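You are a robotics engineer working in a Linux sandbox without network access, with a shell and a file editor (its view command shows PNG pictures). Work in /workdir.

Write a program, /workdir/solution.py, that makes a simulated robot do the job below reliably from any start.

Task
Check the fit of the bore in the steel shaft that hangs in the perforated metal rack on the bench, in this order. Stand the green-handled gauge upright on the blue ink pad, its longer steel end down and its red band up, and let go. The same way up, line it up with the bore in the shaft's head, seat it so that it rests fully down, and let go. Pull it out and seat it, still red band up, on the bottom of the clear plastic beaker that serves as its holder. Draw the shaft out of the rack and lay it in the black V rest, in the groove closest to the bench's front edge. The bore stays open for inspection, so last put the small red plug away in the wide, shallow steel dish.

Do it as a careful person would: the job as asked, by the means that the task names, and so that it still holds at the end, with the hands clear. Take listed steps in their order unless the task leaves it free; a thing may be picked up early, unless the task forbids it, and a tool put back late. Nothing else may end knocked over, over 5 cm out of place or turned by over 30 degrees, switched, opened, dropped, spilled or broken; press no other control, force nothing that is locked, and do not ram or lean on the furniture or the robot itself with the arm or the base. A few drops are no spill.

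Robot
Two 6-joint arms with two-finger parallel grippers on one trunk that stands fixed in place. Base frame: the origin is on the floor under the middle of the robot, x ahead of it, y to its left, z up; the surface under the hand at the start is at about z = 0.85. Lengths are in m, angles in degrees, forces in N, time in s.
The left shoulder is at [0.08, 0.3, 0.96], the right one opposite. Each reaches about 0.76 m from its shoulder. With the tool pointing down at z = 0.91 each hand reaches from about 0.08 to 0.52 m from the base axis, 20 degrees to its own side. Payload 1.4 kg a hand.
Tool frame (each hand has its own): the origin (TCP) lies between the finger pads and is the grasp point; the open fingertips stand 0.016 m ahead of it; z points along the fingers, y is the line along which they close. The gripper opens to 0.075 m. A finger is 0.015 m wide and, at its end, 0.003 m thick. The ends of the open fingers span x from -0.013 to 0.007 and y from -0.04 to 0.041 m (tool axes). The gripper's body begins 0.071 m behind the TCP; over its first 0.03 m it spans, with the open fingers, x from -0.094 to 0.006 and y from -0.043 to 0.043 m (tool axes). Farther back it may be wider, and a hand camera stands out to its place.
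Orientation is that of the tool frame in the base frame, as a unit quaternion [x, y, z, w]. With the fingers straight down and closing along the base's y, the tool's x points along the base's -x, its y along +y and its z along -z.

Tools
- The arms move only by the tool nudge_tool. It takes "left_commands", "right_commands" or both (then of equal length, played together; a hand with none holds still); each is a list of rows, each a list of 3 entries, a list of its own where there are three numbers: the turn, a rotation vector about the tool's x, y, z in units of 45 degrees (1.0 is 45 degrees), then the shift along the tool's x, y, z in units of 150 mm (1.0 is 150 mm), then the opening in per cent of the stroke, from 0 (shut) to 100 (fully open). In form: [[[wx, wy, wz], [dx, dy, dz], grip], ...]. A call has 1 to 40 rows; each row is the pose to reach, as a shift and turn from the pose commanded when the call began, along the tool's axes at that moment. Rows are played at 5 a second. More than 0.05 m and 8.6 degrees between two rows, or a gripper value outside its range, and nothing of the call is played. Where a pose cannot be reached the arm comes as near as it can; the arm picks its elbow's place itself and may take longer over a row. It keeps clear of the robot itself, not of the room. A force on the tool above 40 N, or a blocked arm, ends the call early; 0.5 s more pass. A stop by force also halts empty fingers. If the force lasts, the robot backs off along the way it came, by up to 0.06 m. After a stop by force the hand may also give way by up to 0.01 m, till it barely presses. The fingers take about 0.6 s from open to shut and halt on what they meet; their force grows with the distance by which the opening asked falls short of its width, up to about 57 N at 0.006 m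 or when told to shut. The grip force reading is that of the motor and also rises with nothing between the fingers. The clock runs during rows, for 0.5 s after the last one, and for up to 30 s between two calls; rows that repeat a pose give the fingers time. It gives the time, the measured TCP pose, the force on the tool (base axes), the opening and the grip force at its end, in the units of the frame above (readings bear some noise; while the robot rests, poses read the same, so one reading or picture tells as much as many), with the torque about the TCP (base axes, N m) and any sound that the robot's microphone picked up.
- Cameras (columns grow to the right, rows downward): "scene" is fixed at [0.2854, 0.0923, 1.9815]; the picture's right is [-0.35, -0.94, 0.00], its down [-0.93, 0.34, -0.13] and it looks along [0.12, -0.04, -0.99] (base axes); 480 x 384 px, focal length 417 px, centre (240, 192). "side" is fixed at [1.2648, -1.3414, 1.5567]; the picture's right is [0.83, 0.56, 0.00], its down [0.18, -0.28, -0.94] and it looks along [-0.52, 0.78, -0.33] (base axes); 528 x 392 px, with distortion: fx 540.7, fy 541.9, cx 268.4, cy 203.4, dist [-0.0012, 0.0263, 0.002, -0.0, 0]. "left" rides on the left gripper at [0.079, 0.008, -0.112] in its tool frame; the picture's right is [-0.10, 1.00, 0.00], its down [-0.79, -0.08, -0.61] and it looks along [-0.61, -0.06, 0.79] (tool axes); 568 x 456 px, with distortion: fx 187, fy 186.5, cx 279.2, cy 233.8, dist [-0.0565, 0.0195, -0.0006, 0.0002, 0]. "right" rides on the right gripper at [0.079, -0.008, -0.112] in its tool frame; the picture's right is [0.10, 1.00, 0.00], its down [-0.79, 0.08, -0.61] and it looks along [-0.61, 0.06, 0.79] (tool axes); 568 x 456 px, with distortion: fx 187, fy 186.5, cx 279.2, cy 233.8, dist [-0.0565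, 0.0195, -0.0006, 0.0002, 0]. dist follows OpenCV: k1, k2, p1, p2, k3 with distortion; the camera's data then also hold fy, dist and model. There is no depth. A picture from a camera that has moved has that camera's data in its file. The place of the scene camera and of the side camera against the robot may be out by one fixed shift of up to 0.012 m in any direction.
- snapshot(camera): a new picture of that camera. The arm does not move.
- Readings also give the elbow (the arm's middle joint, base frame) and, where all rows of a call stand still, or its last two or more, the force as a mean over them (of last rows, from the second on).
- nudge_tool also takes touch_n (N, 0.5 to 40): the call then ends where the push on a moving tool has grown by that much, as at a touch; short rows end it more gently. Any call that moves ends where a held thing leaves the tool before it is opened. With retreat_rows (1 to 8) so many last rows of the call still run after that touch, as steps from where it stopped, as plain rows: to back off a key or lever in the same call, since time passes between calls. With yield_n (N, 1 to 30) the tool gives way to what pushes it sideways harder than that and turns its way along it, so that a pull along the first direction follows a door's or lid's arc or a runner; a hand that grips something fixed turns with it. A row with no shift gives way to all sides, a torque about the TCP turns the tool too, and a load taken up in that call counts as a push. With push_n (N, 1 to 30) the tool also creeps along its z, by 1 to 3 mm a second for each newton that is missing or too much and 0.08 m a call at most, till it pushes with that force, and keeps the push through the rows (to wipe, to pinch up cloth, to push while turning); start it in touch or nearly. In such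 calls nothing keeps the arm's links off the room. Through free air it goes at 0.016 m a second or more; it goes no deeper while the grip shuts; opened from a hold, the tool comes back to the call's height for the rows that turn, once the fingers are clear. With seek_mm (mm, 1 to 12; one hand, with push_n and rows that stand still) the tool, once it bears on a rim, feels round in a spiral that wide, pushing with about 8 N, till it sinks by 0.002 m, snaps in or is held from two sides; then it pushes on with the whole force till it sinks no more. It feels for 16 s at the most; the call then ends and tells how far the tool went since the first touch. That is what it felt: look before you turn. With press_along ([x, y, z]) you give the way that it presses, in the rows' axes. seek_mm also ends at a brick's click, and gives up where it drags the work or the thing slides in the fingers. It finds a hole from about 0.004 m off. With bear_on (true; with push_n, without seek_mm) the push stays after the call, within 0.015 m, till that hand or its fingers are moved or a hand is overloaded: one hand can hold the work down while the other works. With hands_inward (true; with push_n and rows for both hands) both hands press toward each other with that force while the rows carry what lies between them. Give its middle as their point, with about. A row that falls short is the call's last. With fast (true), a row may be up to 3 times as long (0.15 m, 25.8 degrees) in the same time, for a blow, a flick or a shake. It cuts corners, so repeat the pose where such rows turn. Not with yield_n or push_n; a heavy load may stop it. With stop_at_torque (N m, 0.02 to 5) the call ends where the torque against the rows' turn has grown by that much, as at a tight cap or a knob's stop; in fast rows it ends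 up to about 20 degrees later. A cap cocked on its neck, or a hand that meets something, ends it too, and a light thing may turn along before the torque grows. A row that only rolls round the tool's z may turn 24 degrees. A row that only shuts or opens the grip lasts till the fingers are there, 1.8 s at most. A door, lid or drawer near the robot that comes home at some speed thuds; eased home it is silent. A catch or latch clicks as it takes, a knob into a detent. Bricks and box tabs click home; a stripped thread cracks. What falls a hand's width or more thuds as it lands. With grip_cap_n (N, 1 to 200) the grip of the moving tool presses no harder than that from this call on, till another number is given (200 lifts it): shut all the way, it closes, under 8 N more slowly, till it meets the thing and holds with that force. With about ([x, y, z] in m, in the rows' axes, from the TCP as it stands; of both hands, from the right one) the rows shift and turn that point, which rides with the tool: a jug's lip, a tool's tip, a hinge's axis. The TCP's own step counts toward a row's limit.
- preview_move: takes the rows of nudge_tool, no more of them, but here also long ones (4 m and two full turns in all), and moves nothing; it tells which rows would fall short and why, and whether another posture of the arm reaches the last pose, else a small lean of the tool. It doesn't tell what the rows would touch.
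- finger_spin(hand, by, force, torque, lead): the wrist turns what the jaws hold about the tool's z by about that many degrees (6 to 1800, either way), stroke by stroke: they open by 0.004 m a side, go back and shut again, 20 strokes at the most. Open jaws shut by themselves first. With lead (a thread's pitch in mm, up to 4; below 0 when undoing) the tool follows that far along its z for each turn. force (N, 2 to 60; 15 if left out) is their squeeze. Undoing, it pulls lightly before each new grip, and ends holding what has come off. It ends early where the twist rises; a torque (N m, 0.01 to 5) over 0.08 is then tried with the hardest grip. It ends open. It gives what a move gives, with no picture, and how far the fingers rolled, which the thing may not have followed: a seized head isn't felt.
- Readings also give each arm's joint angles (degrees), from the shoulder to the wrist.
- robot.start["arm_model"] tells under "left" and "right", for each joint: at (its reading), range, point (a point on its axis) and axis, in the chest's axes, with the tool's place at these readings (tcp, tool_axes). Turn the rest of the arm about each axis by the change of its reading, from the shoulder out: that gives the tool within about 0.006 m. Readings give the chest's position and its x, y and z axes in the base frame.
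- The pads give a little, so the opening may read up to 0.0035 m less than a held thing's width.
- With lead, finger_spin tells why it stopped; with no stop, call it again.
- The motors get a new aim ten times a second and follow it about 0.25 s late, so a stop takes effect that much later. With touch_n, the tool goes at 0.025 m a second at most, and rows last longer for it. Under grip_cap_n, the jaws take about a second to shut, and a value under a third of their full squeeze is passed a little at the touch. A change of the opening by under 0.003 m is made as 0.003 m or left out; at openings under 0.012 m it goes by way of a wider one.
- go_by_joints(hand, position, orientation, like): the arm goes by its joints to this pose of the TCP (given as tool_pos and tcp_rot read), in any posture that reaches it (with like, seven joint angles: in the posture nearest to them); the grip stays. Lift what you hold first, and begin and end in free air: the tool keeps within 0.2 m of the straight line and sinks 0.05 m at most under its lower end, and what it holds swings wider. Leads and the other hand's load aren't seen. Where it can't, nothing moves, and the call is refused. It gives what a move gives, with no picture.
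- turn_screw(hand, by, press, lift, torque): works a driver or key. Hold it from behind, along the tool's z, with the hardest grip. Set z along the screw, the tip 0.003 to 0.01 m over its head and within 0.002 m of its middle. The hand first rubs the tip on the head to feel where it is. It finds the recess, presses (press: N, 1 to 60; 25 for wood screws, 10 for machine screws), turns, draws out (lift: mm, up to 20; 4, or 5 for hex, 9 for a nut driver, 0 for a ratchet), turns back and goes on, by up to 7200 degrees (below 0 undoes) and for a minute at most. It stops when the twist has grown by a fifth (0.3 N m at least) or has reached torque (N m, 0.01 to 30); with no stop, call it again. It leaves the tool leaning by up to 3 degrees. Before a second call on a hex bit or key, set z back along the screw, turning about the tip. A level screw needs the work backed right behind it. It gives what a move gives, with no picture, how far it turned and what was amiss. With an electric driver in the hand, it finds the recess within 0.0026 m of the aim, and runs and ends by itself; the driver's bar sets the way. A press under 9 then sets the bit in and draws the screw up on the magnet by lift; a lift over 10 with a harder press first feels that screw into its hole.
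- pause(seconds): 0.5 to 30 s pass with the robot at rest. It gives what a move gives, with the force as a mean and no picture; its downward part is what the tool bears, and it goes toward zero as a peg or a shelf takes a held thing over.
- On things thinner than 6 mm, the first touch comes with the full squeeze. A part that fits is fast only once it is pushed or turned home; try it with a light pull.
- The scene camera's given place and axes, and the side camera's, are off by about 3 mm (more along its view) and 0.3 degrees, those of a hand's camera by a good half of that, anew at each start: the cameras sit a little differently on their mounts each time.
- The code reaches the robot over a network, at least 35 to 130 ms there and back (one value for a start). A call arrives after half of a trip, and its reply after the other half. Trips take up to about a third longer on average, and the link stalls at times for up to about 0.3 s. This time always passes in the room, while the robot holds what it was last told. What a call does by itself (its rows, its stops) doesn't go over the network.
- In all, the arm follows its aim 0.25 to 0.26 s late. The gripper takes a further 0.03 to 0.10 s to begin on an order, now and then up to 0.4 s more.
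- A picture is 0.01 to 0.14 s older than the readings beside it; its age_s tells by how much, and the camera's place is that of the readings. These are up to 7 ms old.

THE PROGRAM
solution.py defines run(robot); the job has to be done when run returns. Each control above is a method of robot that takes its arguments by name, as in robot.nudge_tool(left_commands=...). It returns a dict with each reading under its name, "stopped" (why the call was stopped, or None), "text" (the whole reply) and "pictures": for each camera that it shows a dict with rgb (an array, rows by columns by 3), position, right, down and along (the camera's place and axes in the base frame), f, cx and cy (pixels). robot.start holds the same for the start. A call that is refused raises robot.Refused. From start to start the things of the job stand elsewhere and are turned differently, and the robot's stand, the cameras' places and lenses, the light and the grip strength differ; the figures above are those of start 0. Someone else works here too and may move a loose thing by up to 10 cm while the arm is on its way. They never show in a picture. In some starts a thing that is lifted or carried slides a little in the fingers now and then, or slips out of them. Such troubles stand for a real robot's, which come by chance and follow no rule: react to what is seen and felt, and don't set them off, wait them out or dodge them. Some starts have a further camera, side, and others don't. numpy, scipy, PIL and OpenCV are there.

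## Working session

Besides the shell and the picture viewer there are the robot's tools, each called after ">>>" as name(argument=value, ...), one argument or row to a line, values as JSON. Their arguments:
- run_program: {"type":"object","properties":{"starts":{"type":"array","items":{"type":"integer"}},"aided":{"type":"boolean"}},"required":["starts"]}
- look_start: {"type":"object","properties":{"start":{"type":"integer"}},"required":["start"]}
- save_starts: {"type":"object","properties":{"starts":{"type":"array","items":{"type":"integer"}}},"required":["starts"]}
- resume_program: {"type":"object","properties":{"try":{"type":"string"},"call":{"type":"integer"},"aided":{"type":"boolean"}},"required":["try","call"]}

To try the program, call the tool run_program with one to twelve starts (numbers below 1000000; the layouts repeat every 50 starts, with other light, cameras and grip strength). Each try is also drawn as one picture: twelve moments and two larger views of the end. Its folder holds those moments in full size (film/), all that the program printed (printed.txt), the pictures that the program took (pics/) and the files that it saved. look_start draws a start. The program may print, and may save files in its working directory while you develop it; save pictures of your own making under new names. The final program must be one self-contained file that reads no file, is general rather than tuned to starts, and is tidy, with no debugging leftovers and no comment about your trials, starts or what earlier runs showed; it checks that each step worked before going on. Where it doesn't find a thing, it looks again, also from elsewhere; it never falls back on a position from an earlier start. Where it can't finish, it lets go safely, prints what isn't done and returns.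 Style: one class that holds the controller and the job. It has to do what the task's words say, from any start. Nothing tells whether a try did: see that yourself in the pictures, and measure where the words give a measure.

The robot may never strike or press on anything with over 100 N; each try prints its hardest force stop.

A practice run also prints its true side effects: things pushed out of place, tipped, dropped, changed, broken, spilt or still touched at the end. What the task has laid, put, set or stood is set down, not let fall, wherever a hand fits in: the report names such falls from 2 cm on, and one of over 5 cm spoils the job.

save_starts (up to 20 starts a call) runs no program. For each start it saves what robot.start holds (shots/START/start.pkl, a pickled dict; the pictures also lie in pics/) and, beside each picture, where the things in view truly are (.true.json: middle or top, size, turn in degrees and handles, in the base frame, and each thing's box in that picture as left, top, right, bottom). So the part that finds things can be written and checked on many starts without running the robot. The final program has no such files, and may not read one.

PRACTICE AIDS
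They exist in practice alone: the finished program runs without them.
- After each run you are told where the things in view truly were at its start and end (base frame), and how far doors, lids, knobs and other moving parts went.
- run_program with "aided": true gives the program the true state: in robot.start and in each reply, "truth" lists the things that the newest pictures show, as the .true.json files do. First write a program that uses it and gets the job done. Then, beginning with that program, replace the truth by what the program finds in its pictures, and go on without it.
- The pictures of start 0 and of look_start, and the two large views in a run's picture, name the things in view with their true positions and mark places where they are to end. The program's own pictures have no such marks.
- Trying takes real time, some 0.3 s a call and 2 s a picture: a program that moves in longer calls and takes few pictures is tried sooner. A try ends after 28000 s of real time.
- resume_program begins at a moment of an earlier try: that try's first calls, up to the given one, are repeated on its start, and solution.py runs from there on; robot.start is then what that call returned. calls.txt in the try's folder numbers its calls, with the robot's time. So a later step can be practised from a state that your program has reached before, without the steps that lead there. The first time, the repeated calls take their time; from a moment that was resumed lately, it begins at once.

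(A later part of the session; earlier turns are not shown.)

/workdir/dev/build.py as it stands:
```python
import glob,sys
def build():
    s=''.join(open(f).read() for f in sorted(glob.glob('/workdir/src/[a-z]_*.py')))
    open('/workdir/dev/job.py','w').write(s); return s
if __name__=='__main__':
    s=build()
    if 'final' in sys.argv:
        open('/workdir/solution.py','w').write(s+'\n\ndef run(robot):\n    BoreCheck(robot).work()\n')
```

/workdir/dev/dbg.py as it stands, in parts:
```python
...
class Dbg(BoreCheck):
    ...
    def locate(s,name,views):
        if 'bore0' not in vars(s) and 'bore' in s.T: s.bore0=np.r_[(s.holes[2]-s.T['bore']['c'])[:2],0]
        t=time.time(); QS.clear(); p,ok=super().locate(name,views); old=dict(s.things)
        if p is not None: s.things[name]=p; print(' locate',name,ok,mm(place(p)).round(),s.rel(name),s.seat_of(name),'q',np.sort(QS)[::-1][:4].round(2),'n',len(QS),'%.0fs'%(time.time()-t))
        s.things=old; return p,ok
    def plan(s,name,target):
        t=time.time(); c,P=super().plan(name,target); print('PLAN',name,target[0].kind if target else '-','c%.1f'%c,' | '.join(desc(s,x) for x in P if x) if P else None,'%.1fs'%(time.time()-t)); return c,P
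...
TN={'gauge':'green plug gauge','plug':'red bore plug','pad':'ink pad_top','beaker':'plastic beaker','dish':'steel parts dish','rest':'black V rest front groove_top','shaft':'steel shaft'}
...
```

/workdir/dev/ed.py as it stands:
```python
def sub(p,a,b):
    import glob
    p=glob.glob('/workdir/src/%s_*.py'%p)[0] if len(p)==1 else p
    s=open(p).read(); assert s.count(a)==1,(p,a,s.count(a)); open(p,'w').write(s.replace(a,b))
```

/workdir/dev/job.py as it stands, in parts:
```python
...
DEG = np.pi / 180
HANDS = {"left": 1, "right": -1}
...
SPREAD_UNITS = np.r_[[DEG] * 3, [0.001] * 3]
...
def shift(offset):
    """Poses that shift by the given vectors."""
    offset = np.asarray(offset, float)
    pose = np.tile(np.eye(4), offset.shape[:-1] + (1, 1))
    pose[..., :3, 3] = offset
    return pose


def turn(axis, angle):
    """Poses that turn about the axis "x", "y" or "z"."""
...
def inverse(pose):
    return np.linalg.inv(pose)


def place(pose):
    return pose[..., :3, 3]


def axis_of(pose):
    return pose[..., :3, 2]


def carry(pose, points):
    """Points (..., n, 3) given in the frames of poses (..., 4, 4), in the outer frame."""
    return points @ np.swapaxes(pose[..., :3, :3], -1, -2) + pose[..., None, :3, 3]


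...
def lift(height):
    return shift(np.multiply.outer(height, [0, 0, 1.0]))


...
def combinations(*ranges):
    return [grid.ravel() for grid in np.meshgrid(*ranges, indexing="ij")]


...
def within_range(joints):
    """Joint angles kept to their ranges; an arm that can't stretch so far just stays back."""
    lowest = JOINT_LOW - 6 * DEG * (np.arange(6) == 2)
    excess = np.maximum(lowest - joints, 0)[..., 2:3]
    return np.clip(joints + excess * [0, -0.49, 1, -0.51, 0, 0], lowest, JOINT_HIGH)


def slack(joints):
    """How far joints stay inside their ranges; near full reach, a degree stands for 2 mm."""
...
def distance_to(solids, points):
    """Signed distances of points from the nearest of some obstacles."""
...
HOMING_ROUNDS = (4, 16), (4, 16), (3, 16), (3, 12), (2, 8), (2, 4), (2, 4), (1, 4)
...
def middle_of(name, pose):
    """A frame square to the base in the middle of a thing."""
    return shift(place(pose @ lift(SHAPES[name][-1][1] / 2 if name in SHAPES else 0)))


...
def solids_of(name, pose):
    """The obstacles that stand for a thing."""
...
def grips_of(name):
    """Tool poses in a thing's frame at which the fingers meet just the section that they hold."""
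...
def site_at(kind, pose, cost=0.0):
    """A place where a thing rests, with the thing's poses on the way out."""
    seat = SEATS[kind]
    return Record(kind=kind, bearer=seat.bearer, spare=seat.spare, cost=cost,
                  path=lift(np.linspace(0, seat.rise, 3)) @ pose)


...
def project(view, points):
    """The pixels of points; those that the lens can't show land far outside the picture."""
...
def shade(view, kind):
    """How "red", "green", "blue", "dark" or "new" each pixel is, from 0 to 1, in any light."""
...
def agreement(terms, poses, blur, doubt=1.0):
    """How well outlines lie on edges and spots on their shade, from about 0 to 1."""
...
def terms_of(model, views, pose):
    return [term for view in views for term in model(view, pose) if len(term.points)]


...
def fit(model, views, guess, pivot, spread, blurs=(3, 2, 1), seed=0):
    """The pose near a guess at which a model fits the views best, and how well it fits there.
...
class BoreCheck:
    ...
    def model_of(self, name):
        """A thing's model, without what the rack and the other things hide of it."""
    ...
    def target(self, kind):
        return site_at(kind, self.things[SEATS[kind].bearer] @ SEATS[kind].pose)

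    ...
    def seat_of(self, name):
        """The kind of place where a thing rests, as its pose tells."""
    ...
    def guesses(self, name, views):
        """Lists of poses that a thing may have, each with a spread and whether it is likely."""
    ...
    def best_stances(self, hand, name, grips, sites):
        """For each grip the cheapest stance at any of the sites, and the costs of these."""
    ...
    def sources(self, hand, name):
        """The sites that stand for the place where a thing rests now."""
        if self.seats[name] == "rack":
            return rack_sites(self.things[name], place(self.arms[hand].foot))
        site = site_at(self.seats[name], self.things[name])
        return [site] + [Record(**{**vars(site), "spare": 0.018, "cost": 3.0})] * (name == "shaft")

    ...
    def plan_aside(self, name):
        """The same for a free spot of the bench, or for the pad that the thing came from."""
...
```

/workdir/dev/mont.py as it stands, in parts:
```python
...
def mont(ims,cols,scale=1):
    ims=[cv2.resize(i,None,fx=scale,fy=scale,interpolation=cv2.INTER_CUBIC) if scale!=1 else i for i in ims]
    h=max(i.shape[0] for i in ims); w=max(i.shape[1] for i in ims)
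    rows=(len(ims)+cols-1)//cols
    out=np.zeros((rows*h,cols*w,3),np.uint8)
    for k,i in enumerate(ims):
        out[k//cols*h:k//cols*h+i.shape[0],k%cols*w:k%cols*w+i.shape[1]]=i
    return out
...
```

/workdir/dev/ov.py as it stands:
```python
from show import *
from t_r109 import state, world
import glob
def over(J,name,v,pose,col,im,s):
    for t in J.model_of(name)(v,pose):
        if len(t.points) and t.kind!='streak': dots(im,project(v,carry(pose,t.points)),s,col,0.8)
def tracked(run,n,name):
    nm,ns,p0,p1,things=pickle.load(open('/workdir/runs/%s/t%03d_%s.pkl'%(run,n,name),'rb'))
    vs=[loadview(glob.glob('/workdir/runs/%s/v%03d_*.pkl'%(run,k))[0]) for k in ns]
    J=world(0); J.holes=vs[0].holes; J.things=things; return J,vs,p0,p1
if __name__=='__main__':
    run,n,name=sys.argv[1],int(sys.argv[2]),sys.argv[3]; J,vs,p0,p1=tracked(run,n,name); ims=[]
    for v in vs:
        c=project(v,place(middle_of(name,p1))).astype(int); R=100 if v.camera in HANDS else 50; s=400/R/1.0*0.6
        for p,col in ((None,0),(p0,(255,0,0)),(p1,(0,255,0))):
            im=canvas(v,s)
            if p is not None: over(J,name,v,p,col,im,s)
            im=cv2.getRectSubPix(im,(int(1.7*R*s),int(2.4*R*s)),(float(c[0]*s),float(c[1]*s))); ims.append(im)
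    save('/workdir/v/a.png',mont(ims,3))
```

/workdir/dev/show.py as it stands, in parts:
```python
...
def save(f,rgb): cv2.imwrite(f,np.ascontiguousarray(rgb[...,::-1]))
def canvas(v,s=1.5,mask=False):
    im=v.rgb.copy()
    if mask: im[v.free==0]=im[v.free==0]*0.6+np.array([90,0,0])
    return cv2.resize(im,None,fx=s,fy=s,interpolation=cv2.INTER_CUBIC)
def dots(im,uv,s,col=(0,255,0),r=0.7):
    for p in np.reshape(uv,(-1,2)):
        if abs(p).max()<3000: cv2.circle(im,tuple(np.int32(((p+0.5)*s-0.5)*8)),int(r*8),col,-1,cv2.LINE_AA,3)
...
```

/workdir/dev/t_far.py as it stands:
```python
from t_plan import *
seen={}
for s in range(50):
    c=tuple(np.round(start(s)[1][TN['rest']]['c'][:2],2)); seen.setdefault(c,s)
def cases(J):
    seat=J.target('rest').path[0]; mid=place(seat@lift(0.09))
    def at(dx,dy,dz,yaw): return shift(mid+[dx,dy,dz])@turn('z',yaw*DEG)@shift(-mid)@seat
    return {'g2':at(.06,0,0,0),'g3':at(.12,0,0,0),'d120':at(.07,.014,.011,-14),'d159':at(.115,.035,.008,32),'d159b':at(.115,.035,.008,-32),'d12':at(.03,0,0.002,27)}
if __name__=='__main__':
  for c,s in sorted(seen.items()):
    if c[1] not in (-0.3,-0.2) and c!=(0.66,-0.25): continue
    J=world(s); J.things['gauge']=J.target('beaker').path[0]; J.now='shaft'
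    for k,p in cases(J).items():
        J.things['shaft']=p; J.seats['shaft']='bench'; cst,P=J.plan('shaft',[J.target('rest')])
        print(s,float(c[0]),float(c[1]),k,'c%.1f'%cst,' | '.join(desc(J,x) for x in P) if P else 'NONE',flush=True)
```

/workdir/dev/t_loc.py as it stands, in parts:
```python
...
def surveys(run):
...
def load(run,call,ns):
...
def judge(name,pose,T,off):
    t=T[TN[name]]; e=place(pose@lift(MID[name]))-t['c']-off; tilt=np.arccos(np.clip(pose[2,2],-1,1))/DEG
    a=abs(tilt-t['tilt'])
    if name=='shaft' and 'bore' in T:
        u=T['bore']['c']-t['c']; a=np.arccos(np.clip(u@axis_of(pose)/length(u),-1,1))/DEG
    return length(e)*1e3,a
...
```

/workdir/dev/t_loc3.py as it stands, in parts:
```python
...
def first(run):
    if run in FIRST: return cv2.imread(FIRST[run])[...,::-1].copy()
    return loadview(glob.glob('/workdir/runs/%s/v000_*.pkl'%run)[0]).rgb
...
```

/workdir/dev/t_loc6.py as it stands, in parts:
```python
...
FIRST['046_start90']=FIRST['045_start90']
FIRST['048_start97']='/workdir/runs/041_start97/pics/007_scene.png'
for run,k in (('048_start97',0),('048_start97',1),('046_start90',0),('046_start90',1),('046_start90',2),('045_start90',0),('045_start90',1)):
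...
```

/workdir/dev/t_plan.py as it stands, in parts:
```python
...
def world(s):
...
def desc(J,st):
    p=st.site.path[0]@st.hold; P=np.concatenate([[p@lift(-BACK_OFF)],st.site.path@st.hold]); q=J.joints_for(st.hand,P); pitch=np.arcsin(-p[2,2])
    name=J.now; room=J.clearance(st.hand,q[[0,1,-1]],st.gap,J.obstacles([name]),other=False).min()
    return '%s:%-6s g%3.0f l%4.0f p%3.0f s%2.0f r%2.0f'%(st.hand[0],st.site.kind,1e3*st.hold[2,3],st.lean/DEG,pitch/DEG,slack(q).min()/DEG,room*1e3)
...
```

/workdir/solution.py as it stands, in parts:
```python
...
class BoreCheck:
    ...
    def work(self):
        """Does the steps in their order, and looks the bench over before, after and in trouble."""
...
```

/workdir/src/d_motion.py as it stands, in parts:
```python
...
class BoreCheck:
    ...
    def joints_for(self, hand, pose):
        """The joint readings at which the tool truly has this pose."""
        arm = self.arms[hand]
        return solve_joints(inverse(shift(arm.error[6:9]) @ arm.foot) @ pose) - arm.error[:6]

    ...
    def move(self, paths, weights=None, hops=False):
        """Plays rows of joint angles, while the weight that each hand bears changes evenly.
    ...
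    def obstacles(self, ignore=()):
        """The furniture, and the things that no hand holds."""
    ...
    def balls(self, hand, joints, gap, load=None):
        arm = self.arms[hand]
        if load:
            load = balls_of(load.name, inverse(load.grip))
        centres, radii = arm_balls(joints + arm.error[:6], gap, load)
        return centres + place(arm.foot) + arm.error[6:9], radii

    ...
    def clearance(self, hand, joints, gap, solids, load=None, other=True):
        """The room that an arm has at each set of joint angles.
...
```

View /workdir/v/a.png

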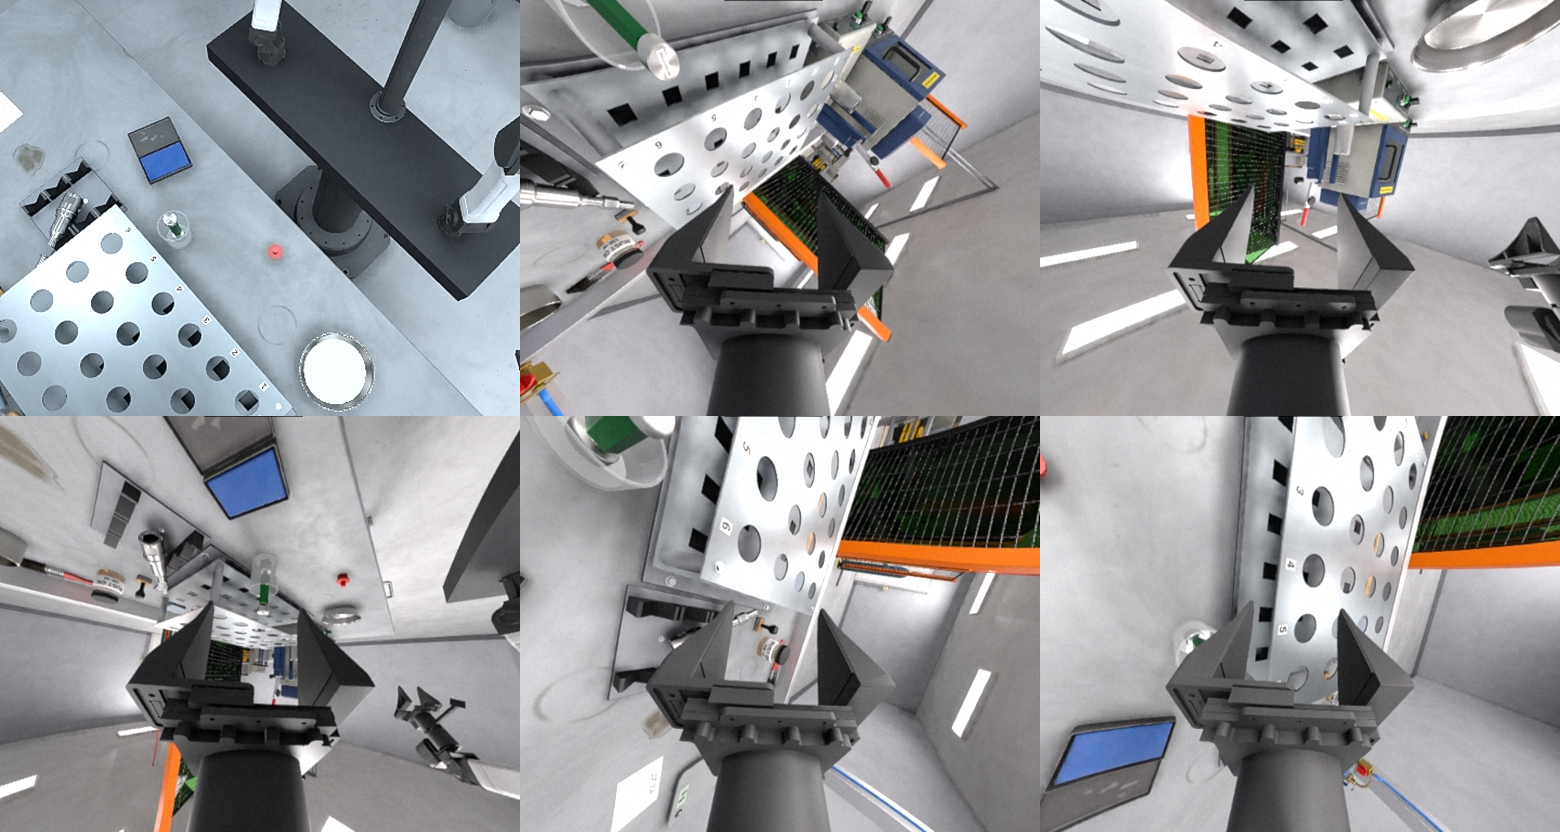

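```bash
cd /workdir/dev; export OMP_NUM_THREADS=1; cat > t_mouth.py <<'E'
from ov import *
for n in (11,19):
    J,vs,p0,p1=tracked('057_start120',n,'shaft'); v=vs[0]; T=v.T['steel shaft']
    m=J.model_of('shaft'); print('eye',mm(place(inverse(p0)@v.pose)))
    for dz in np.arange(-4,12,1.5):
        p=p1@lift(-0.0085+dz/1e3); ts=terms_of(m,vs,p)
        print('%.1f'%dz,'%.3f'%agreement(ts,p[None],1,4.0)[0],[(t.kind,round(float(agreement([t],p[None],1,0.01)[0]),2),int(t.weights.sum())) for t in ts])
E
python t_mouth.py
```

```text
eye [160.5  59.1 192.3]
-4.0 0.155 [('all', 0.15, 144), ('streak', 0.27, 50), ('dark', -0.01, 29)]
-2.5 0.185 [('all', 0.19, 145), ('streak', 0.28, 50), ('dark', 0.0, 29)]
-1.0 0.222 [('all', 0.25, 145), ('streak', 0.28, 51), ('dark', 0.02, 29)]
0.5 0.326 [('all', 0.36, 146), ('streak', 0.29, 51), ('dark', 0.25, 29)]
2.0 0.366 [('all', 0.41, 147), ('streak', 0.31, 52), ('dark', 0.29, 29)]
3.5 0.374 [('all', 0.45, 148), ('streak', 0.32, 52), ('dark', 0.13, 29)]
5.0 0.370 [('all', 0.43, 149), ('streak', 0.33, 53), ('dark', 0.16, 29)]
6.5 0.385 [('all', 0.42, 150), ('streak', 0.35, 53), ('dark', 0.35, 29)]
8.0 0.402 [('all', 0.45, 152), ('streak', 0.35, 54), ('dark', 0.3, 29)]
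9.5 0.367 [('all', 0.43, 154), ('streak', 0.33, 56), ('dark', 0.14, 30)]
11.0 0.313 [('all', 0.38, 156), ('streak', 0.32, 57), ('dark', 0.02, 30)]
eye [-57.1 158.5 192.4]
-4.0 0.119 [('all', 0.1, 145), ('streak', 0.26, 50), ('dark', -0.0, 29)]
-2.5 0.158 [('all', 0.15, 146), ('streak', 0.28, 51), ('dark', -0.01, 29)]
-1.0 0.180 [('all', 0.18, 147), ('streak', 0.28, 51), ('dark', -0.0, 29)]
0.5 0.222 [('all', 0.25, 148), ('streak', 0.28, 52), ('dark', -0.0, 29)]
2.0 0.261 [('all', 0.31, 149), ('streak', 0.29, 52), ('dark', 0.0, 29)]
3.5 0.340 [('all', 0.43, 150), ('streak', 0.31, 53), ('dark', 0.01, 29)]
5.0 0.380 [('all', 0.46, 150), ('streak', 0.32, 53), ('dark', 0.12, 29)]
6.5 0.372 [('all', 0.42, 151), ('streak', 0.33, 54), ('dark', 0.28, 29)]
8.0 0.398 [('all', 0.46, 153), ('streak', 0.34, 54), ('dark', 0.23, 30)]
9.5 0.370 [('all', 0.44, 156), ('streak', 0.35, 56), ('dark', 0.11, 30)]
11.0 0.313 [('all', 0.37, 158), ('streak', 0.33, 58), ('dark', 0.02, 30)]
```

```bash
cd /workdir/dev; export OMP_NUM_THREADS=1; cat > e1.py <<'E'
from ed import sub
sub('g','''            self.move({hand: [self.joints_for(hand, goal)]},
''','''            self.move({hand: [within_range(self.joints_for(hand, goal))]},
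''')
sub('b','''         "shaft": [(0.096, 0.032, 0.4), (0.103, 0.032, 0.2), (0.11, 0.032, 0.0),
                   (0.157, 0.043, 0.5), (0.164, 0.043, 0.7)],
''','''         "shaft": [(0.096, 0.032, 0.4), (0.103, 0.032, 0.2), (0.157, 0.043, 0.5),
                   (0.164, 0.043, 0.7)],
''')
E
python e1.py; python build.py; python t_far.py | cut -c1-120; cat > t_111.py <<'E'
from t_plan import *
J=world(11); J.things['gauge']=J.target('beaker').path[0]; J.things['shaft']=J.target('rest').path[0]; J.now='plug'
print({k:mm(place(v)).round().tolist() for k,v in J.things.items()},J.holes.min(0))
J.things['dish']=shift([0.481,0.112,0.85])
g=grips_of('plug')
for h in HANDS:
    for nm,S in (('src',J.sources(h,'plug')),('dish',[J.target('dish')])):
        b,c=J.best_stances(h,'plug',g,S); print(h,nm,len(b),np.sort(c+g.cost)[:3].round(1), b and desc(J,b[(c+g.cost).argmin()]))
print(J.plan('plug',[J.target('dish')])[0],J.plan_aside('plug')[0])
E
python t_111.py
```

```text
21 0.56 -0.3 g2 c3.2 r:bench  g106 l 170 p 65 s14 r18 | r:rest   g106 l 170 p 72 s24 r24
21 0.56 -0.3 g3 c6.8 r:bench  g107 l 170 p 51 s18 r 8 | r:rest   g107 l 170 p 72 s24 r25
21 0.56 -0.3 d120 c3.4 r:bench  g106 l 160 p 60 s12 r21 | r:rest   g106 l 160 p 65 s22 r31
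21 0.56 -0.3 d159 c7.7 r:bench  g 93 l   0 p 45 s 7 r16 | r:rest   g 93 l   0 p 75 s23 r15
21 0.56 -0.3 d159b cinf NONE
21 0.56 -0.3 d12 c4.2 r:bench  g 93 l   0 p 67 s10 r20 | r:rest   g 93 l   0 p 75 s24 r13
1 0.61 -0.3 g2 c6.3 r:bench  g107 l 170 p 59 s 7 r18 | r:rest   g107 l 170 p 65 s18 r30
1 0.61 -0.3 g3 c9.9 r:bench  g107 l 160 p 42 s 9 r17 | r:rest   g107 l 160 p 60 s16 r35
1 0.61 -0.3 d120 c5.5 r:bench  g107 l 160 p 48 s21 r13 | r:rest   g107 l 160 p 60 s16 r35
1 0.61 -0.3 d159 c9.2 r:bench  g 92 l -10 p 37 s 8 r10 | r:rest   g 92 l -10 p 59 s28 r16
1 0.61 -0.3 d159b cinf NONE
1 0.61 -0.3 d12 c5.3 r:bench  g 99 l -20 p 54 s21 r21 | r:rest   g 99 l -20 p 48 s24 r15
16 0.61 -0.2 g2 c6.9 r:bench  g101 l 150 p 49 s 7 r15 | r:rest   g101 l 150 p 53 s19 r33
16 0.61 -0.2 g3 c10.0 r:bench  g107 l 160 p 42 s 8 r17 | r:rest   g107 l 160 p 60 s17 r35
16 0.61 -0.2 d120 c5.1 r:bench  g 98 l 140 p 42 s13 r19 | r:rest   g 98 l 140 p 45 s19 r26
16 0.61 -0.2 d159 c9.1 r:bench  g 92 l -10 p 37 s 9 r10 | r:rest   g 92 l -10 p 59 s17 r16
16 0.61 -0.2 d159b cinf NONE
16 0.61 -0.2 d12 c4.5 r:bench  g106 l 180 p 60 s13 r16 | r:rest   g106 l 180 p 60 s25 r16
2 0.66 -0.3 g2 c9.8 r:bench  g107 l 160 p 42 s13 r17 | r:rest   g107 l 160 p 48 s23 r24
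2 0.66 -0.3 g3 c18.2 r:bench  g101 l 150 p 26 s 6 r 6 | r:rest   g101 l 150 p 43 s19 r23
2 0.66 -0.3 d120 c8.5 r:bench  g101 l 140 p 33 s14 r12 | r:rest   g101 l 140 p 37 s12 r21
2 0.66 -0.3 d159 c17.7 r:bench  g107 l 170 p 22 s 6 r 6 | r:rest   g107 l 170 p 51 s27 r29
2 0.66 -0.3 d159b cinf NONE
2 0.66 -0.3 d12 c7.0 r:bench  g 99 l -20 p 48 s11 r13 | r:rest   g 99 l -20 p 48 s25 r15
14 0.66 -0.25 g2 c9.7 r:bench  g107 l 160 p 42 s14 r17 | r:rest   g107 l 160 p 48 s27 r24
14 0.66 -0.25 g3 c16.7 r:bench  g101 l 150 p 26 s 8 r 6 | r:rest   g101 l 150 p 43 s25 r23
14 0.66 -0.25 d120 c8.0 r:bench  g101 l 140 p 33 s16 r12 | r:rest   g101 l 140 p 37 s19 r21
14 0.66 -0.25 d159 c16.2 r:bench  g107 l 170 p 22 s 8 r 6 | r:rest   g107 l 170 p 51 s27 r29
14 0.66 -0.25 d159b cinf NONE
14 0.66 -0.25 d12 c7.4 r:bench  g106 l 180 p 52 s 8 r17 | r:rest   g106 l 180 p 52 s23 r18
38 0.71 -0.3 g2 c16.7 r:bench  g101 l 150 p 26 s11 r 6 | r:rest   g101 l 150 p 38 s14 r18
38 0.71 -0.3 g3 cinf NONE
38 0.71 -0.3 d120 c20.0 r:bench  g103 l 140 p 23 s13 r 6 | r:rest   g103 l 140 p 28 s15 r17
38 0.71 -0.3 d159 cinf NONE
38 0.71 -0.3 d159b cinf NONE
38 0.71 -0.3 d12 c11.5 r:bench  g105 l 190 p 44 s 8 r17 | r:rest   g105 l 190 p 44 s14 r11
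{'gauge': [442.0, -167.0, 854.0], 'plug': [560.0, 48.0, 850.0], 'pad': [454.0, -319.0, 850.0], 'beaker': [442.0, -167.0, 850.0], 'dish': [418.0, 44.0, 850.0], 'rest': [610.0, -350.0, 850.0], 'shaft': [610.0, -256.0, 888.0]} [ 0.65   -0.1768  0.99  ]
left src 0 [inf inf inf] {}
left dish 51 [0.6 0.6 0.6] l:dish   g 17 l  66 p 66 s43 r27
right src 0 [inf inf inf] {}
right dish 29 [0.8 0.8 0.9] r:dish   g 16 l  46 p 46 s25 r18
inf inf
```

View /workdir/runs/053_start111/film.png

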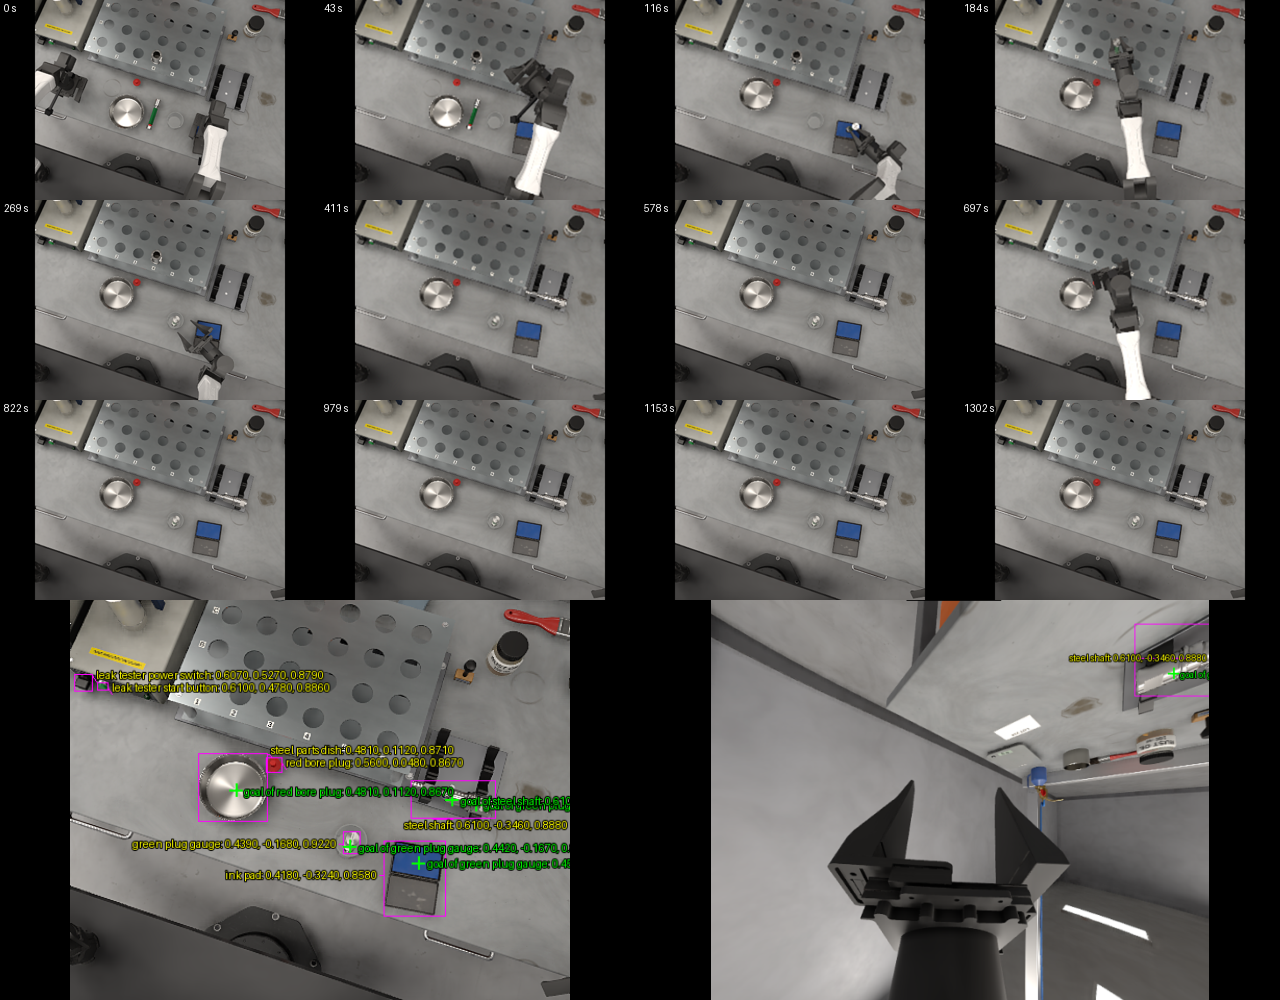

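```bash
cd /workdir/dev; export OMP_NUM_THREADS=1; cat > t_dish.py <<'E'
from t_plan import *
rng=np.random.default_rng(1); R=[]
def src(J,spare):
    g=grips_of('plug'); s=site_at('bench',J.things['plug']); s.spare=spare
    return min((J.best_stances(h,'plug',g,[s])[1]+g.cost+J.best_stances(h,'plug',g,[J.target('dish')])[1]).min() for h in HANDS)
for s in range(50):
    J=world(s); J.things['gauge']=J.target('beaker').path[0]; J.things['shaft']=J.target('rest').path[0]; J.now='plug'
    base=dict(J.things); n=0
    for k in range(60):
        J.things=dict(base); who=rng.choice(['dish','plug']); a=rng.uniform(0,2*np.pi); r=rng.uniform(0.04,0.1)
        J.things[who]=shift([r*np.cos(a),r*np.sin(a),0])@base[who]
        if s==11 and k==0: who='dish'; J.things=dict(base); J.things['dish']=shift([0.481,0.112,0.85])
        p=place(J.things[who]); rad={'dish':0.0725,'plug':0.017}[who]
        room=distance_to(J.obstacles([who])[1:],p+[0,0,0.01])-rad
        if room<0.008 or p[0]<J.edge+rad: continue
        n+=1
        pl=place(J.things['plug']); d=distance_to(J.obstacles(['plug'])[1:],pl+[0,0,0.01])-0.017
        if d<0.04:
            c=[src(J,x) for x in (0.034,0.018,0.012)]; R.append(c)
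            if c[0]>8: print(s,who,mm(d),np.round(c,1),flush=True)
        else: R.append([0,0,0])
        if n==6: break
R=np.array(R); print(len(R),np.isinf(R).sum(0),(R>30).sum(0))
E
time python t_dish.py
```

```text
10 dish 21.4 [10.   2.3  2.1]
11 dish 12.2 [inf inf inf]
11 dish 7.9 [ 8.5 33.8 62.5]
17 dish -3.0 [inf inf inf]
38 dish 27.0 [13.1 13.1 13.1]
38 plug 13.6 [14.8 14.8 14.8]
Still running in the background as job /tmp/bash_jobs.1000/0aec0107b036 (pid 15866).
```

```bash
cd /workdir/dev; export OMP_NUM_THREADS=1; cat /tmp/bash_jobs.1000/0aec0107b036/stdout | tail -5; kill -- -$(cat /tmp/bash_jobs.1000/0aec0107b036/pid); cat > t_111.py <<'E'
from t_plan import *
J=world(11); J.things['gauge']=J.target('beaker').path[0]; J.things['shaft']=J.target('rest').path[0]; J.now='plug'
J.things['dish']=shift([0.481,0.112,0.85])
g=grips_of('plug'); print(len(g.cost),np.unique(g.height,return_counts=True),(g.lean[g.height>0.02]/DEG).round())
S=J.obstacles(['plug']); site=site_at('bench',J.things['plug'])
for spare in (0.034,0.018,0.012):
  for h in HANDS:
    number,spin=combinations(np.arange(len(g.cost)),np.arange(0,360,5)*DEG); P=site.path[0]@turn('z',spin)@g.poses[number]
    q=J.joints_for(h,P); ok=slack(q)>0; q,number,P=q[ok],number[ok],P[ok]
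    gap=g.width[number]+spare; r=J.clearance(h,q,gap,S,other=False); r2=J.clearance(h,q,gap,solids_of('plug',site.path[0]),other=False)
    for i in np.argsort(-np.minimum(r,r2))[:2]:
        c,rad=J.balls(h,q[i],gap[i]); d=np.array([(distance_to([s],c)-rad)/np.clip(rad/0.009,0.3,1) for s in S]); k=np.unravel_index(d.argmin(),d.shape)
        print(spare,h,'h',g.height[number[i]],'lean',round(g.lean[number[i]]/DEG),'yaw',round(np.arctan2(P[i,1,2],P[i,0,2])/DEG),mm(r[i]),mm(r2[i]),'solid',k[0],'ball',rad[k[1]])
E
python t_111.py
```

```text
11 dish 7.9 [ 8.5 33.8 62.5]
17 dish -3.0 [inf inf inf]
38 dish 27.0 [13.1 13.1 13.1]
38 plug 13.6 [14.8 14.8 14.8]
38 dish 27.0 [13.1 13.1 13.1]
308 (array([0.0185, 0.029 ]), array([305,   3])) [86. 90. 94.]
0.034 left h 0.0185 lean 50 yaw -20 -1.1 34.8 solid 16 ball 0.006
0.034 left h 0.0185 lean 50 yaw -25 -1.9 37.7 solid 3 ball 0.016
0.034 right h 0.0185 lean 50 yaw -5 -6.6 25.9 solid 16 ball 0.009
0.034 right h 0.0185 lean 50 yaw -5 -7.7 28.3 solid 16 ball 0.006
0.018 left h 0.0185 lean 50 yaw -25 -0.1 23.4 solid 16 ball 0.006
0.018 left h 0.0185 lean 50 yaw -25 -0.3 21.2 solid 3 ball 0.016
0.018 right h 0.0185 lean 50 yaw -5 -4.1 18.0 solid 16 ball 0.006
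0.018 right h 0.0185 lean 34 yaw 60 -4.7 15.3 solid 16 ball 0.0025
0.012 left h 0.0185 lean 50 yaw -30 0.1 17.4 solid 3 ball 0.016
0.012 left h 0.0185 lean 50 yaw -25 -0.0 14.9 solid 16 ball 0.022
0.012 right h 0.0185 lean 38 yaw 55 -0.2 16.8 solid 16 ball 0.004
0.012 right h 0.0185 lean 38 yaw 55 -0.9 15.0 solid 3 ball 0.016
```

```bash
cd /workdir/dev; cat > drive_shaft.py <<'E'
import sys,os; sys.path.insert(0,'/workdir/dev')
from dbg import *
import traceback
FIRST='/workdir/runs/041_start97/pics/007_scene.png'
class D(Dbg):
    def fix_frame(s):
        super().fix_frame(); s.first_picture=cv2.imread(FIRST)[...,::-1].copy()
        c=s.T[TN['rest']]['c']; s.bore0=np.r_[(s.holes[2]-c-[0.04,0.332,0])[:2],0]
def run(robot):
    job.ROUNDS=4
    J=D(robot); J.done={'pad','bore','beaker','dish'}; J.seats={'shaft':'unknown','gauge':'beaker'}
    try: J.work()
    except Exception: print(traceback.format_exc())
    print('END real %.0f'%(time.time()-J.t0))
E
sed "s#041_start97#053_start159#" drive_shaft.py > ../solution.py
```

```text
(no output)
```

>>> resume_program(
  try="053_start159",
  call=273,
  aided=true,
)

```text
start 159: the program ran to its end; ended at 822 s after 128 calls; force stops 0; side effects: none; picture: runs/059_start159/film.png
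truly, at the start (base frame, m): green plug gauge middle [0.447, -0.02, 0.863], turned -90.0 degrees; ink pad top [0.443, -0.251, 0.864], turned 163.0 degrees; shaft bore at A4 top [0.65, 0.032, 0.999], turned -90.0 degrees; beaker top [0.534, -0.093, 0.854], turned 13.0 degrees; steel shaft middle [0.65, 0.032, 0.948], turned -16.0 degrees; black V rest front groove top [0.61, -0.3, 0.868], turned -90.0 degrees; red bore plug middle [0.402, 0.082, 0.867], turned -136.0 degrees; steel parts dish middle [0.482, 0.347, 0.871], turned 91.0 degrees; ink pad middle [0.433, -0.286, 0.858], turned 163.0 degrees; right bench drawer middle [0.483, -0.429, 0.74], slid to 0.0 (shut 0.0, open 0.34); plastic beaker middle [0.534, -0.093, 0.893], turned 13.0 degrees; left bench drawer middle [0.483, 0.47, 0.74], slid to 0.0 (shut 0.0, open 0.34); leak tester start button middle [0.61, 0.528, 0.886], slid to -0.0 (shut 0.0, open 0.004); leak tester power switch middle [0.607, 0.577, 0.879], turned to 0.0 degrees (shut 0.0, open 90.0); route card middle [0.66, -0.65, 0.85], turned -86.0 degrees
truly, at the end (base frame, m): green plug gauge middle [0.534, -0.09, 0.922], turned -175.0 degrees; ink pad top [0.443, -0.251, 0.864], turned 163.0 degrees; shaft bore at A4 top [0.683, -0.292, 0.885], turned -31.0 degrees; beaker top [0.534, -0.093, 0.854], turned 13.0 degrees; steel shaft middle [0.725, -0.265, 0.896], turned -58.0 degrees; black V rest front groove top [0.61, -0.3, 0.868], turned -90.0 degrees; red bore plug middle [0.402, 0.082, 0.867], turned -136.0 degrees; steel parts dish middle [0.482, 0.347, 0.871], turned 91.0 degrees; ink pad middle [0.433, -0.286, 0.858], turned 163.0 degrees
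truly, parts that move: right bench drawer slides from 0 (shut) to 340 (open) mm: 0 at the start, 0 to 0 on the way, 0 at the end; left bench drawer slides from 0 (shut) to 340 (open) mm: 0 at the start, 0 to 0 on the way, 0 at the end; leak tester start button slides from 0 (shut) to 4 (open) mm: -0 at the start, -0 to -0 on the way, -0 at the end; leak tester power switch turns from 0 (shut) to 90 (open) degrees: 0 at the start, 0 to 0 on the way, 0 at the end; clamp wedge bolt slides from 0 (shut) to 72 (open) mm: 0 at the start, 0 to 0 on the way, 0 at the end; red sealing clamp turns from 0 (shut) to 100 (open) degrees: 100 at the start, 100 to 100 on the way, 100 at the end
```

```bash
cd /workdir/dev; export OMP_NUM_THREADS=1; grep 'locate\|track\|Setb\|PLAN\|look_closer\|look ' ../runs/059_start159/log.txt | grep -v 'locate pad\|locate beak\|locate dish\|locate plug\|locate gauge' | sed 's/  */ /g' | cut -c1-150 | awk '/ look /{printf "%s%s ",$3,substr($4,1,1); next}{print}' | head -30; cat t_loc3.py
```

```text
Setback: the right arm can't reach.
0s 1s 2l 3l 4l 5l 6r 7r 8r  locate rest True [ 602. -298. 850.] err [-0.9 0.3 0. ] tilt 0.0 true None bench q [0.47 0.35 0.33 0.29] n 4 1s
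 locate shaft False [811. 113. 858.] err [ 93.3 376.1 52. ] tilt 0.0 true 102 rack q [0.96 0.96 0.96 0.95] n 34 13s
 > look_closer beaker
9r  track beaker [9] True q 0.43 moved [-0.2 -2.6 0. ] [0. 0.] err [-0.3 0. 0. ] tilt 0.0 true 0
 > look_closer shaft
10l  track shaft [10] False q 0.08 moved [0. 0. 0.] [0. 0.] err [ 93.3 376.1 52. ] tilt 0.0 true 102
11r  track shaft [11] False q 0.02 moved [0. 0. 0.] [0. 0.] err [ 93.3 376.1 52. ] tilt 0.0 true 102
 > look_closer gauge
12r  track gauge [12] True q 0.54 moved [ 0.5 1.5 -0. ] [-0. -0.] err [ 0.2 1.6 -0.7] tilt 0.5 true 0
Setback: the shaft isn't seen.
13s 14l 15l 16l 17l 18r 19r  locate rest True [ 603. -297. 850.] err [0.2 0.9 0. ] tilt 0.0 true None bench q [0.43] n 1 0s
 locate shaft False [802. 120. 858.] err [ 84. 383. 52.] tilt 0.0 true 102 rack q [0.96 0.96 0.96 0.96] n 35 15s
 > look_closer dish
20l  track dish [20] True q 0.42 moved [ 0.4 -6. -0. ] [-0. -0.] err [-3.3 -3.6 0. ] tilt 0.0 true 0
 > look_closer shaft
21l  track shaft [21] False q 0.10 moved [0. 0. 0.] [0. 0.] err [ 84. 383. 52.] tilt 0.0 true 102
22r  track shaft [22] False q -0.05 moved [0. 0. 0.] [0. 0.] err [ 84. 383. 52.] tilt 0.0 true 102
 > look_closer shaft
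23l  track shaft [23] False q 0.07 moved [0. 0. 0.] [0. 0.] err [ 93.3 376.1 52. ] tilt 0.0 true 102
24r  track shaft [24] False q 0.04 moved [0. 0. 0.] [0. 0.] err [ 93.3 376.1 52. ] tilt 0.0 true 102
Setback: the shaft isn't seen.
25s 26l 27l 28r 29r 30r  locate rest True [ 602. -299. 850.] err [-0.9 -0.4 0. ] tilt 0.0 true None bench q [0.52] n 1 0s
 locate shaft False [726. 34. 858.] err [ 8.6 297.4 52. ] tilt 0.0 true 102 rack q [0.96 0.95 0.93 0.93] n 35 14s
 > look_closer beaker
31r  track beaker [31] True q 0.46 moved [-3.8 0.5 0. ] [-0. -0.] err [-1.3 0.6 0. ] tilt 0.0 true 0
 > look_closer shaft
32l  track shaft [32] False q 0.09 moved [0. 0. 0.] [0. 0.] err [ 8.6 297.4 52. ] tilt 0.0 true 102
33r  track shaft [33] False q 0.05 moved [0. 0. 0.] [0. 0.] err [ 8.6 297.4 52. ] tilt 0.0 true 102
 > look_closer shaft
from t_loc import *
FIRST={'045_start90':'/workdir/runs/041_start90/pics/007_scene.png'}
def first(run):
    if run in FIRST: return cv2.imread(FIRST[run])[...,::-1].copy()
    return loadview(glob.glob('/workdir/runs/%s/v000_*.pkl'%run)[0]).rgb
if __name__=='__main__':
  C=pickle.load(open('/workdir/v/loc_cases.pkl','rb'))
  for run,call,ns,name in eval('C'+sys.argv[1]):
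    J,V,T,off=load(run,call,ns); J.seats[name]='unknown'
    if not hasattr(V[0],'first'): V[0].first=first(run)
    if run in FIRST:
        J.things.pop('shaft',None); J.things.pop('gauge',None)
        for n in ('pad','beaker','dish','rest'):
            if n not in J.things: J.things[n]=J.locate(n,V)[0]
    QS.clear(); t=time.time(); p,sure=J.locate(name,V); J.things[name]=p
    print(run,call,name,sure,np.round(judge(name,p,T,off)),J.seat_of(name),np.sort(QS)[::-1][:5].round(2),'%.0fs'%(time.time()-t),flush=True)
```

```bash
cd /workdir/dev; export OMP_NUM_THREADS=1; cat t_loc.py | head -40; cat > t_loc8.py <<'E'
from t_loc3 import *
FIRST['059_start159']='/workdir/runs/053_start159/pics/007_scene.png'
run='059_start159'
ims=[]
for k in range(3):
    call,ns=surveys(run)[k]
    J,V,T,off=load(run,call,ns); J.seats['shaft']='unknown'; V[0].first=first(run)
    J.things.pop('shaft',None); J.things.pop('gauge',None)
    for n in ('pad','beaker','dish','rest'):
        if n not in J.things: J.things[n]=J.locate(n,V)[0]
    for poses,spread,likely in J.guesses('shaft',V):
        for g in poses:
            p,q=fit(J.model_of('shaft'),V,g,middle_of('shaft',g),np.multiply(spread,SPREAD_UNITS)); print(k,likely,'%.2f'%q,np.round(judge('shaft',p,T,off)),mm(place(p)),axis_of(p).round(2))
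    v=V[0]; s=4; im=canvas(v,s)
    for t in J.model_of('shaft')(v,p): dots(im,project(v,carry(p,t.points)),s)
    c=project(v,np.array([0.72,-0.27,0.89]))*s; ims.append(cv2.getRectSubPix(im,(420,420),tuple(map(float,c))))
sh=(shade(v,'new')*255).astype(np.uint8); sh=cv2.resize(np.dstack([sh]*3),None,fx=s,fy=s); ims.append(cv2.getRectSubPix(sh,(420,420),tuple(map(float,c))))
save('/workdir/v/a.png',mont(ims,4))
E
python t_loc8.py
```

```text
from show import *
import glob,re,os,__main__
class Refused(Exception): pass
__main__.Refused=Refused
def surveys(run):
    L=open('/workdir/runs/%s/log.txt'%run,errors='ignore').read().split('\n'); out=[]; call=0
    for i,l in enumerate(L):
        if '> survey' in l:
            ns=[]; call=0
            for x in L[i+1:]:
                if ' locate ' in x or '> recover' in x: break
                m=re.search(r'#(\d+) look (\d+)',x)
                if m: ns.append(int(m.group(2))); call=call or int(m.group(1))
            if ns: out.append((call,ns))
    return out
def load(run,call,ns):
    d='/workdir/runs/%s/'%run
    V=[loadview(glob.glob(d+'v%03d_*.pkl'%n)[0]) for n in ns]; V=[v for v in V if v.holes is not None]
    class R: start=V[0].read; Refused=KeyError
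    J=BoreCheck(R); J.holes=V[0].holes; J.edge=J.holes[0,0]-BENCH_FRONT; J.things=V[0].things
    ms=[f for f in sorted(glob.glob(d+'s*_recover.pkl')) if int(os.path.basename(f)[1:4])<call]
    J.seats=pickle.load(open(ms[-1],'rb'))[0]['seats']
    T=V[-1].T; g=T.get('black V rest front groove_top'); off=np.r_[(J.holes[2]-g['c']-[0.04,0.332,0])[:2],0] if g else np.zeros(3)
    return J,V,T,off
def judge(name,pose,T,off):
    t=T[TN[name]]; e=place(pose@lift(MID[name]))-t['c']-off; tilt=np.arccos(np.clip(pose[2,2],-1,1))/DEG
    a=abs(tilt-t['tilt'])
    if name=='shaft' and 'bore' in T:
        u=T['bore']['c']-t['c']; a=np.arccos(np.clip(u@axis_of(pose)/length(u),-1,1))/DEG
    return length(e)*1e3,a
def cases(runs):
    for run in runs:
        for call,ns in surveys(run)[(0 if os.path.exists('/workdir/runs/%s/resumed'%run) else 1):]: yield run,call,ns
if __name__=='__main__':
    C=[]
    for r in sorted(glob.glob('/workdir/runs/0[3-9]*_start*')):
        run=os.path.basename(r)
        if run[:3]<sys.argv[1] or not os.path.exists(r+'/log.txt'): continue
        for _,call,ns in cases([run]):
            v=loadview(glob.glob(r+'/v%03d_*.pkl'%ns[-1])[0]); held=[l.name for l in v.loads.values() if l]
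0 True 0.13 [380. 102.] [727.1 113.5 858. ] [-0. -0.  1.]
0 True 0.15 [391. 102.] [810.8 112.9 858. ] [-0.  0.  1.]
0 True 0.08 [130.  58.] [ 593.4 -211.4  885.8] [ 0.   -1.    0.02]
0 False 0.00 [295.  70.] [642.6  43.1 947.5] [ 0.01 -0.26 -0.97]
1 True 0.13 [147. 102.] [ 726.2 -125.5  858. ] [0. 0. 1.]
1 True 0.14 [468. 102.] [810.9 192.9 858. ] [ 0. -0.  1.]
1 True 0.12 [127.  57.] [ 593.1 -196.7  896.2] [-0.   -1.   -0.09]
1 False 0.00 [295.  71.] [642.7  43.6 951.7] [ 0.01 -0.25 -0.97]
2 True 0.15 [381. 102.] [726.1 113.6 858. ] [0. 0. 1.]
2 True 0.16 [302. 102.] [726.1  34.2 858. ] [-0. -0.  1.]
2 True 0.04 [121.  60.] [ 598.6 -193.   878.6] [-0.   -0.99  0.11]
2 False 0.00 [300.  67.] [643.9  58.6 948.2] [ 0.   -0.37 -0.93]
```

View /workdir/v/a.png

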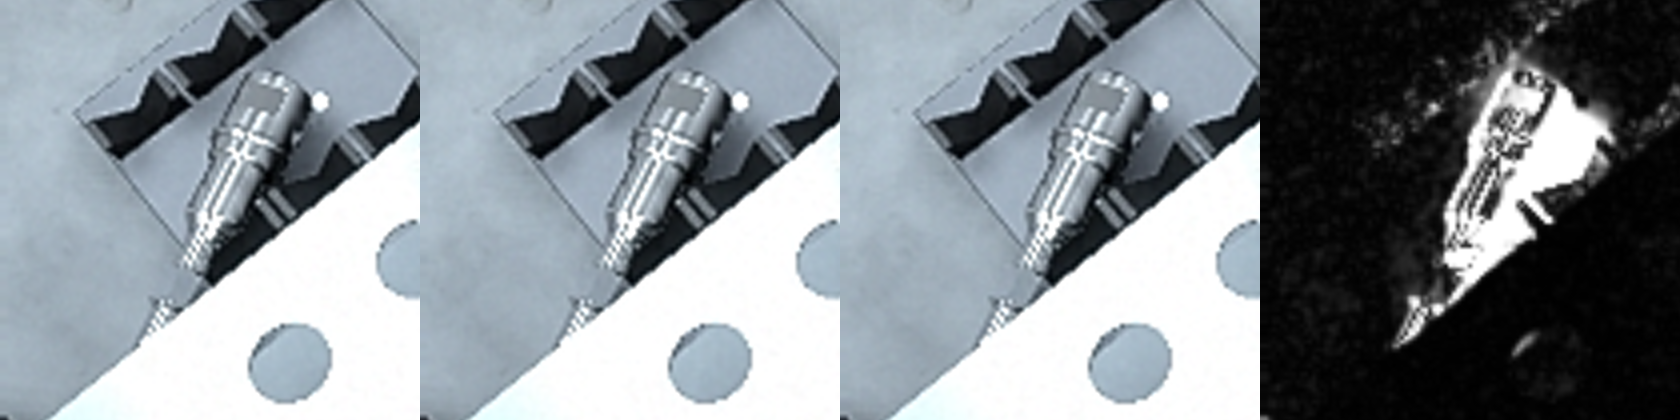

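```bash
cd /workdir/dev; export OMP_NUM_THREADS=1; cat > e1.py <<'E'
from ed import sub
sub('e','''        spread = np.multiply((8, 8, 0, 7, 7, 14), SPREAD_UNITS)
        for seed, (count, weight) in enumerate(HOMING_ROUNDS):
            found = [fit(model, views, pose, pose @ lift(0.09), spread, seed=seed)
                     for pose in poses]
            poses = [pose for pose, _ in sorted(found, key=lambda pair: -pair[1])[:count]]
        return poses[0]
''','''        def evidence(pose):
            terms = terms_of(model, views, pose)
            return sum(agreement([term for term in terms if (term.kind == "new") == new],
                                 pose[None], 1, 40.0)[0] * share
                       for new, share in ((False, 1), (True, weight / 40)))

        spread = np.multiply((8, 8, 0, 7, 7, 14), SPREAD_UNITS)
        for seed, (count, weight) in enumerate(HOMING_ROUNDS):
            poses = [fit(model, views, pose, pose @ lift(0.09), spread, seed=seed)[0]
                     for pose in poses]
            poses = sorted(poses, key=evidence, reverse=True)[:count]
        return poses[0]
''')
E
python e1.py; python build.py; cat > t_loc6.py <<'E'
from t_loc3 import *
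FIRST['046_start90']=FIRST['045_start90']
FIRST['048_start97']='/workdir/runs/041_start97/pics/007_scene.png'
FIRST['059_start159']='/workdir/runs/053_start159/pics/007_scene.png'
FIRST['057_start120']='/workdir/runs/053_start120/pics/007_scene.png'
CASES=[('059_start159',0),('059_start159',1),('059_start159',2),('057_start120',0),('048_start97',0),('048_start97',1),('046_start90',0),('046_start90',1),('046_start90',2),('045_start90',0),('045_start90',1)]
def prep(run,k):
    call,ns=surveys(run)[k]
    J,V,T,off=load(run,call,ns); J.seats['shaft']='unknown'; V[0].first=first(run)
    J.things.pop('shaft',None); J.things.pop('gauge',None)
    for n in ('pad','beaker','dish','rest'):
        if n not in J.things: J.things[n]=J.locate(n,V)[0]
    return J,V,T,off
if __name__=='__main__':
  for run,k in CASES:
    J,V,T,off=prep(run,k)
    QS.clear(); t=time.time(); p,sure=J.locate('shaft',V); J.things['shaft']=p; J.seats['shaft']=J.seat_of('shaft')
    print(run,k,sure,np.round(judge('shaft',p,T,off)),J.seat_of('shaft'),np.round(QS[-1:],2),'%.0fs'%(time.time()-t),flush=True)
E
python t_loc6.py
```

```text
059_start159 0 False [391. 102.] rack [0.04] 16s
059_start159 1 False [147. 102.] rack [0.13] 17s
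059_start159 2 False [381. 102.] rack [0.16] 15s
057_start120 0 True [4. 1.] rest [0.33] 16s
048_start97 0 False [11.  3.] bench [0.25] 19s
048_start97 1 False [12.  7.] bench [0.25] 16s
046_start90 0 False [12.  8.] bench [0.2] 16s
046_start90 1 False [8. 6.] bench [0.23] 18s
046_start90 2 False [1. 1.] bench [0.31] 17s
045_start90 0 False [3. 1.] bench [0.31] 15s
045_start90 1 False [2. 1.] bench [0.28] 19s
```

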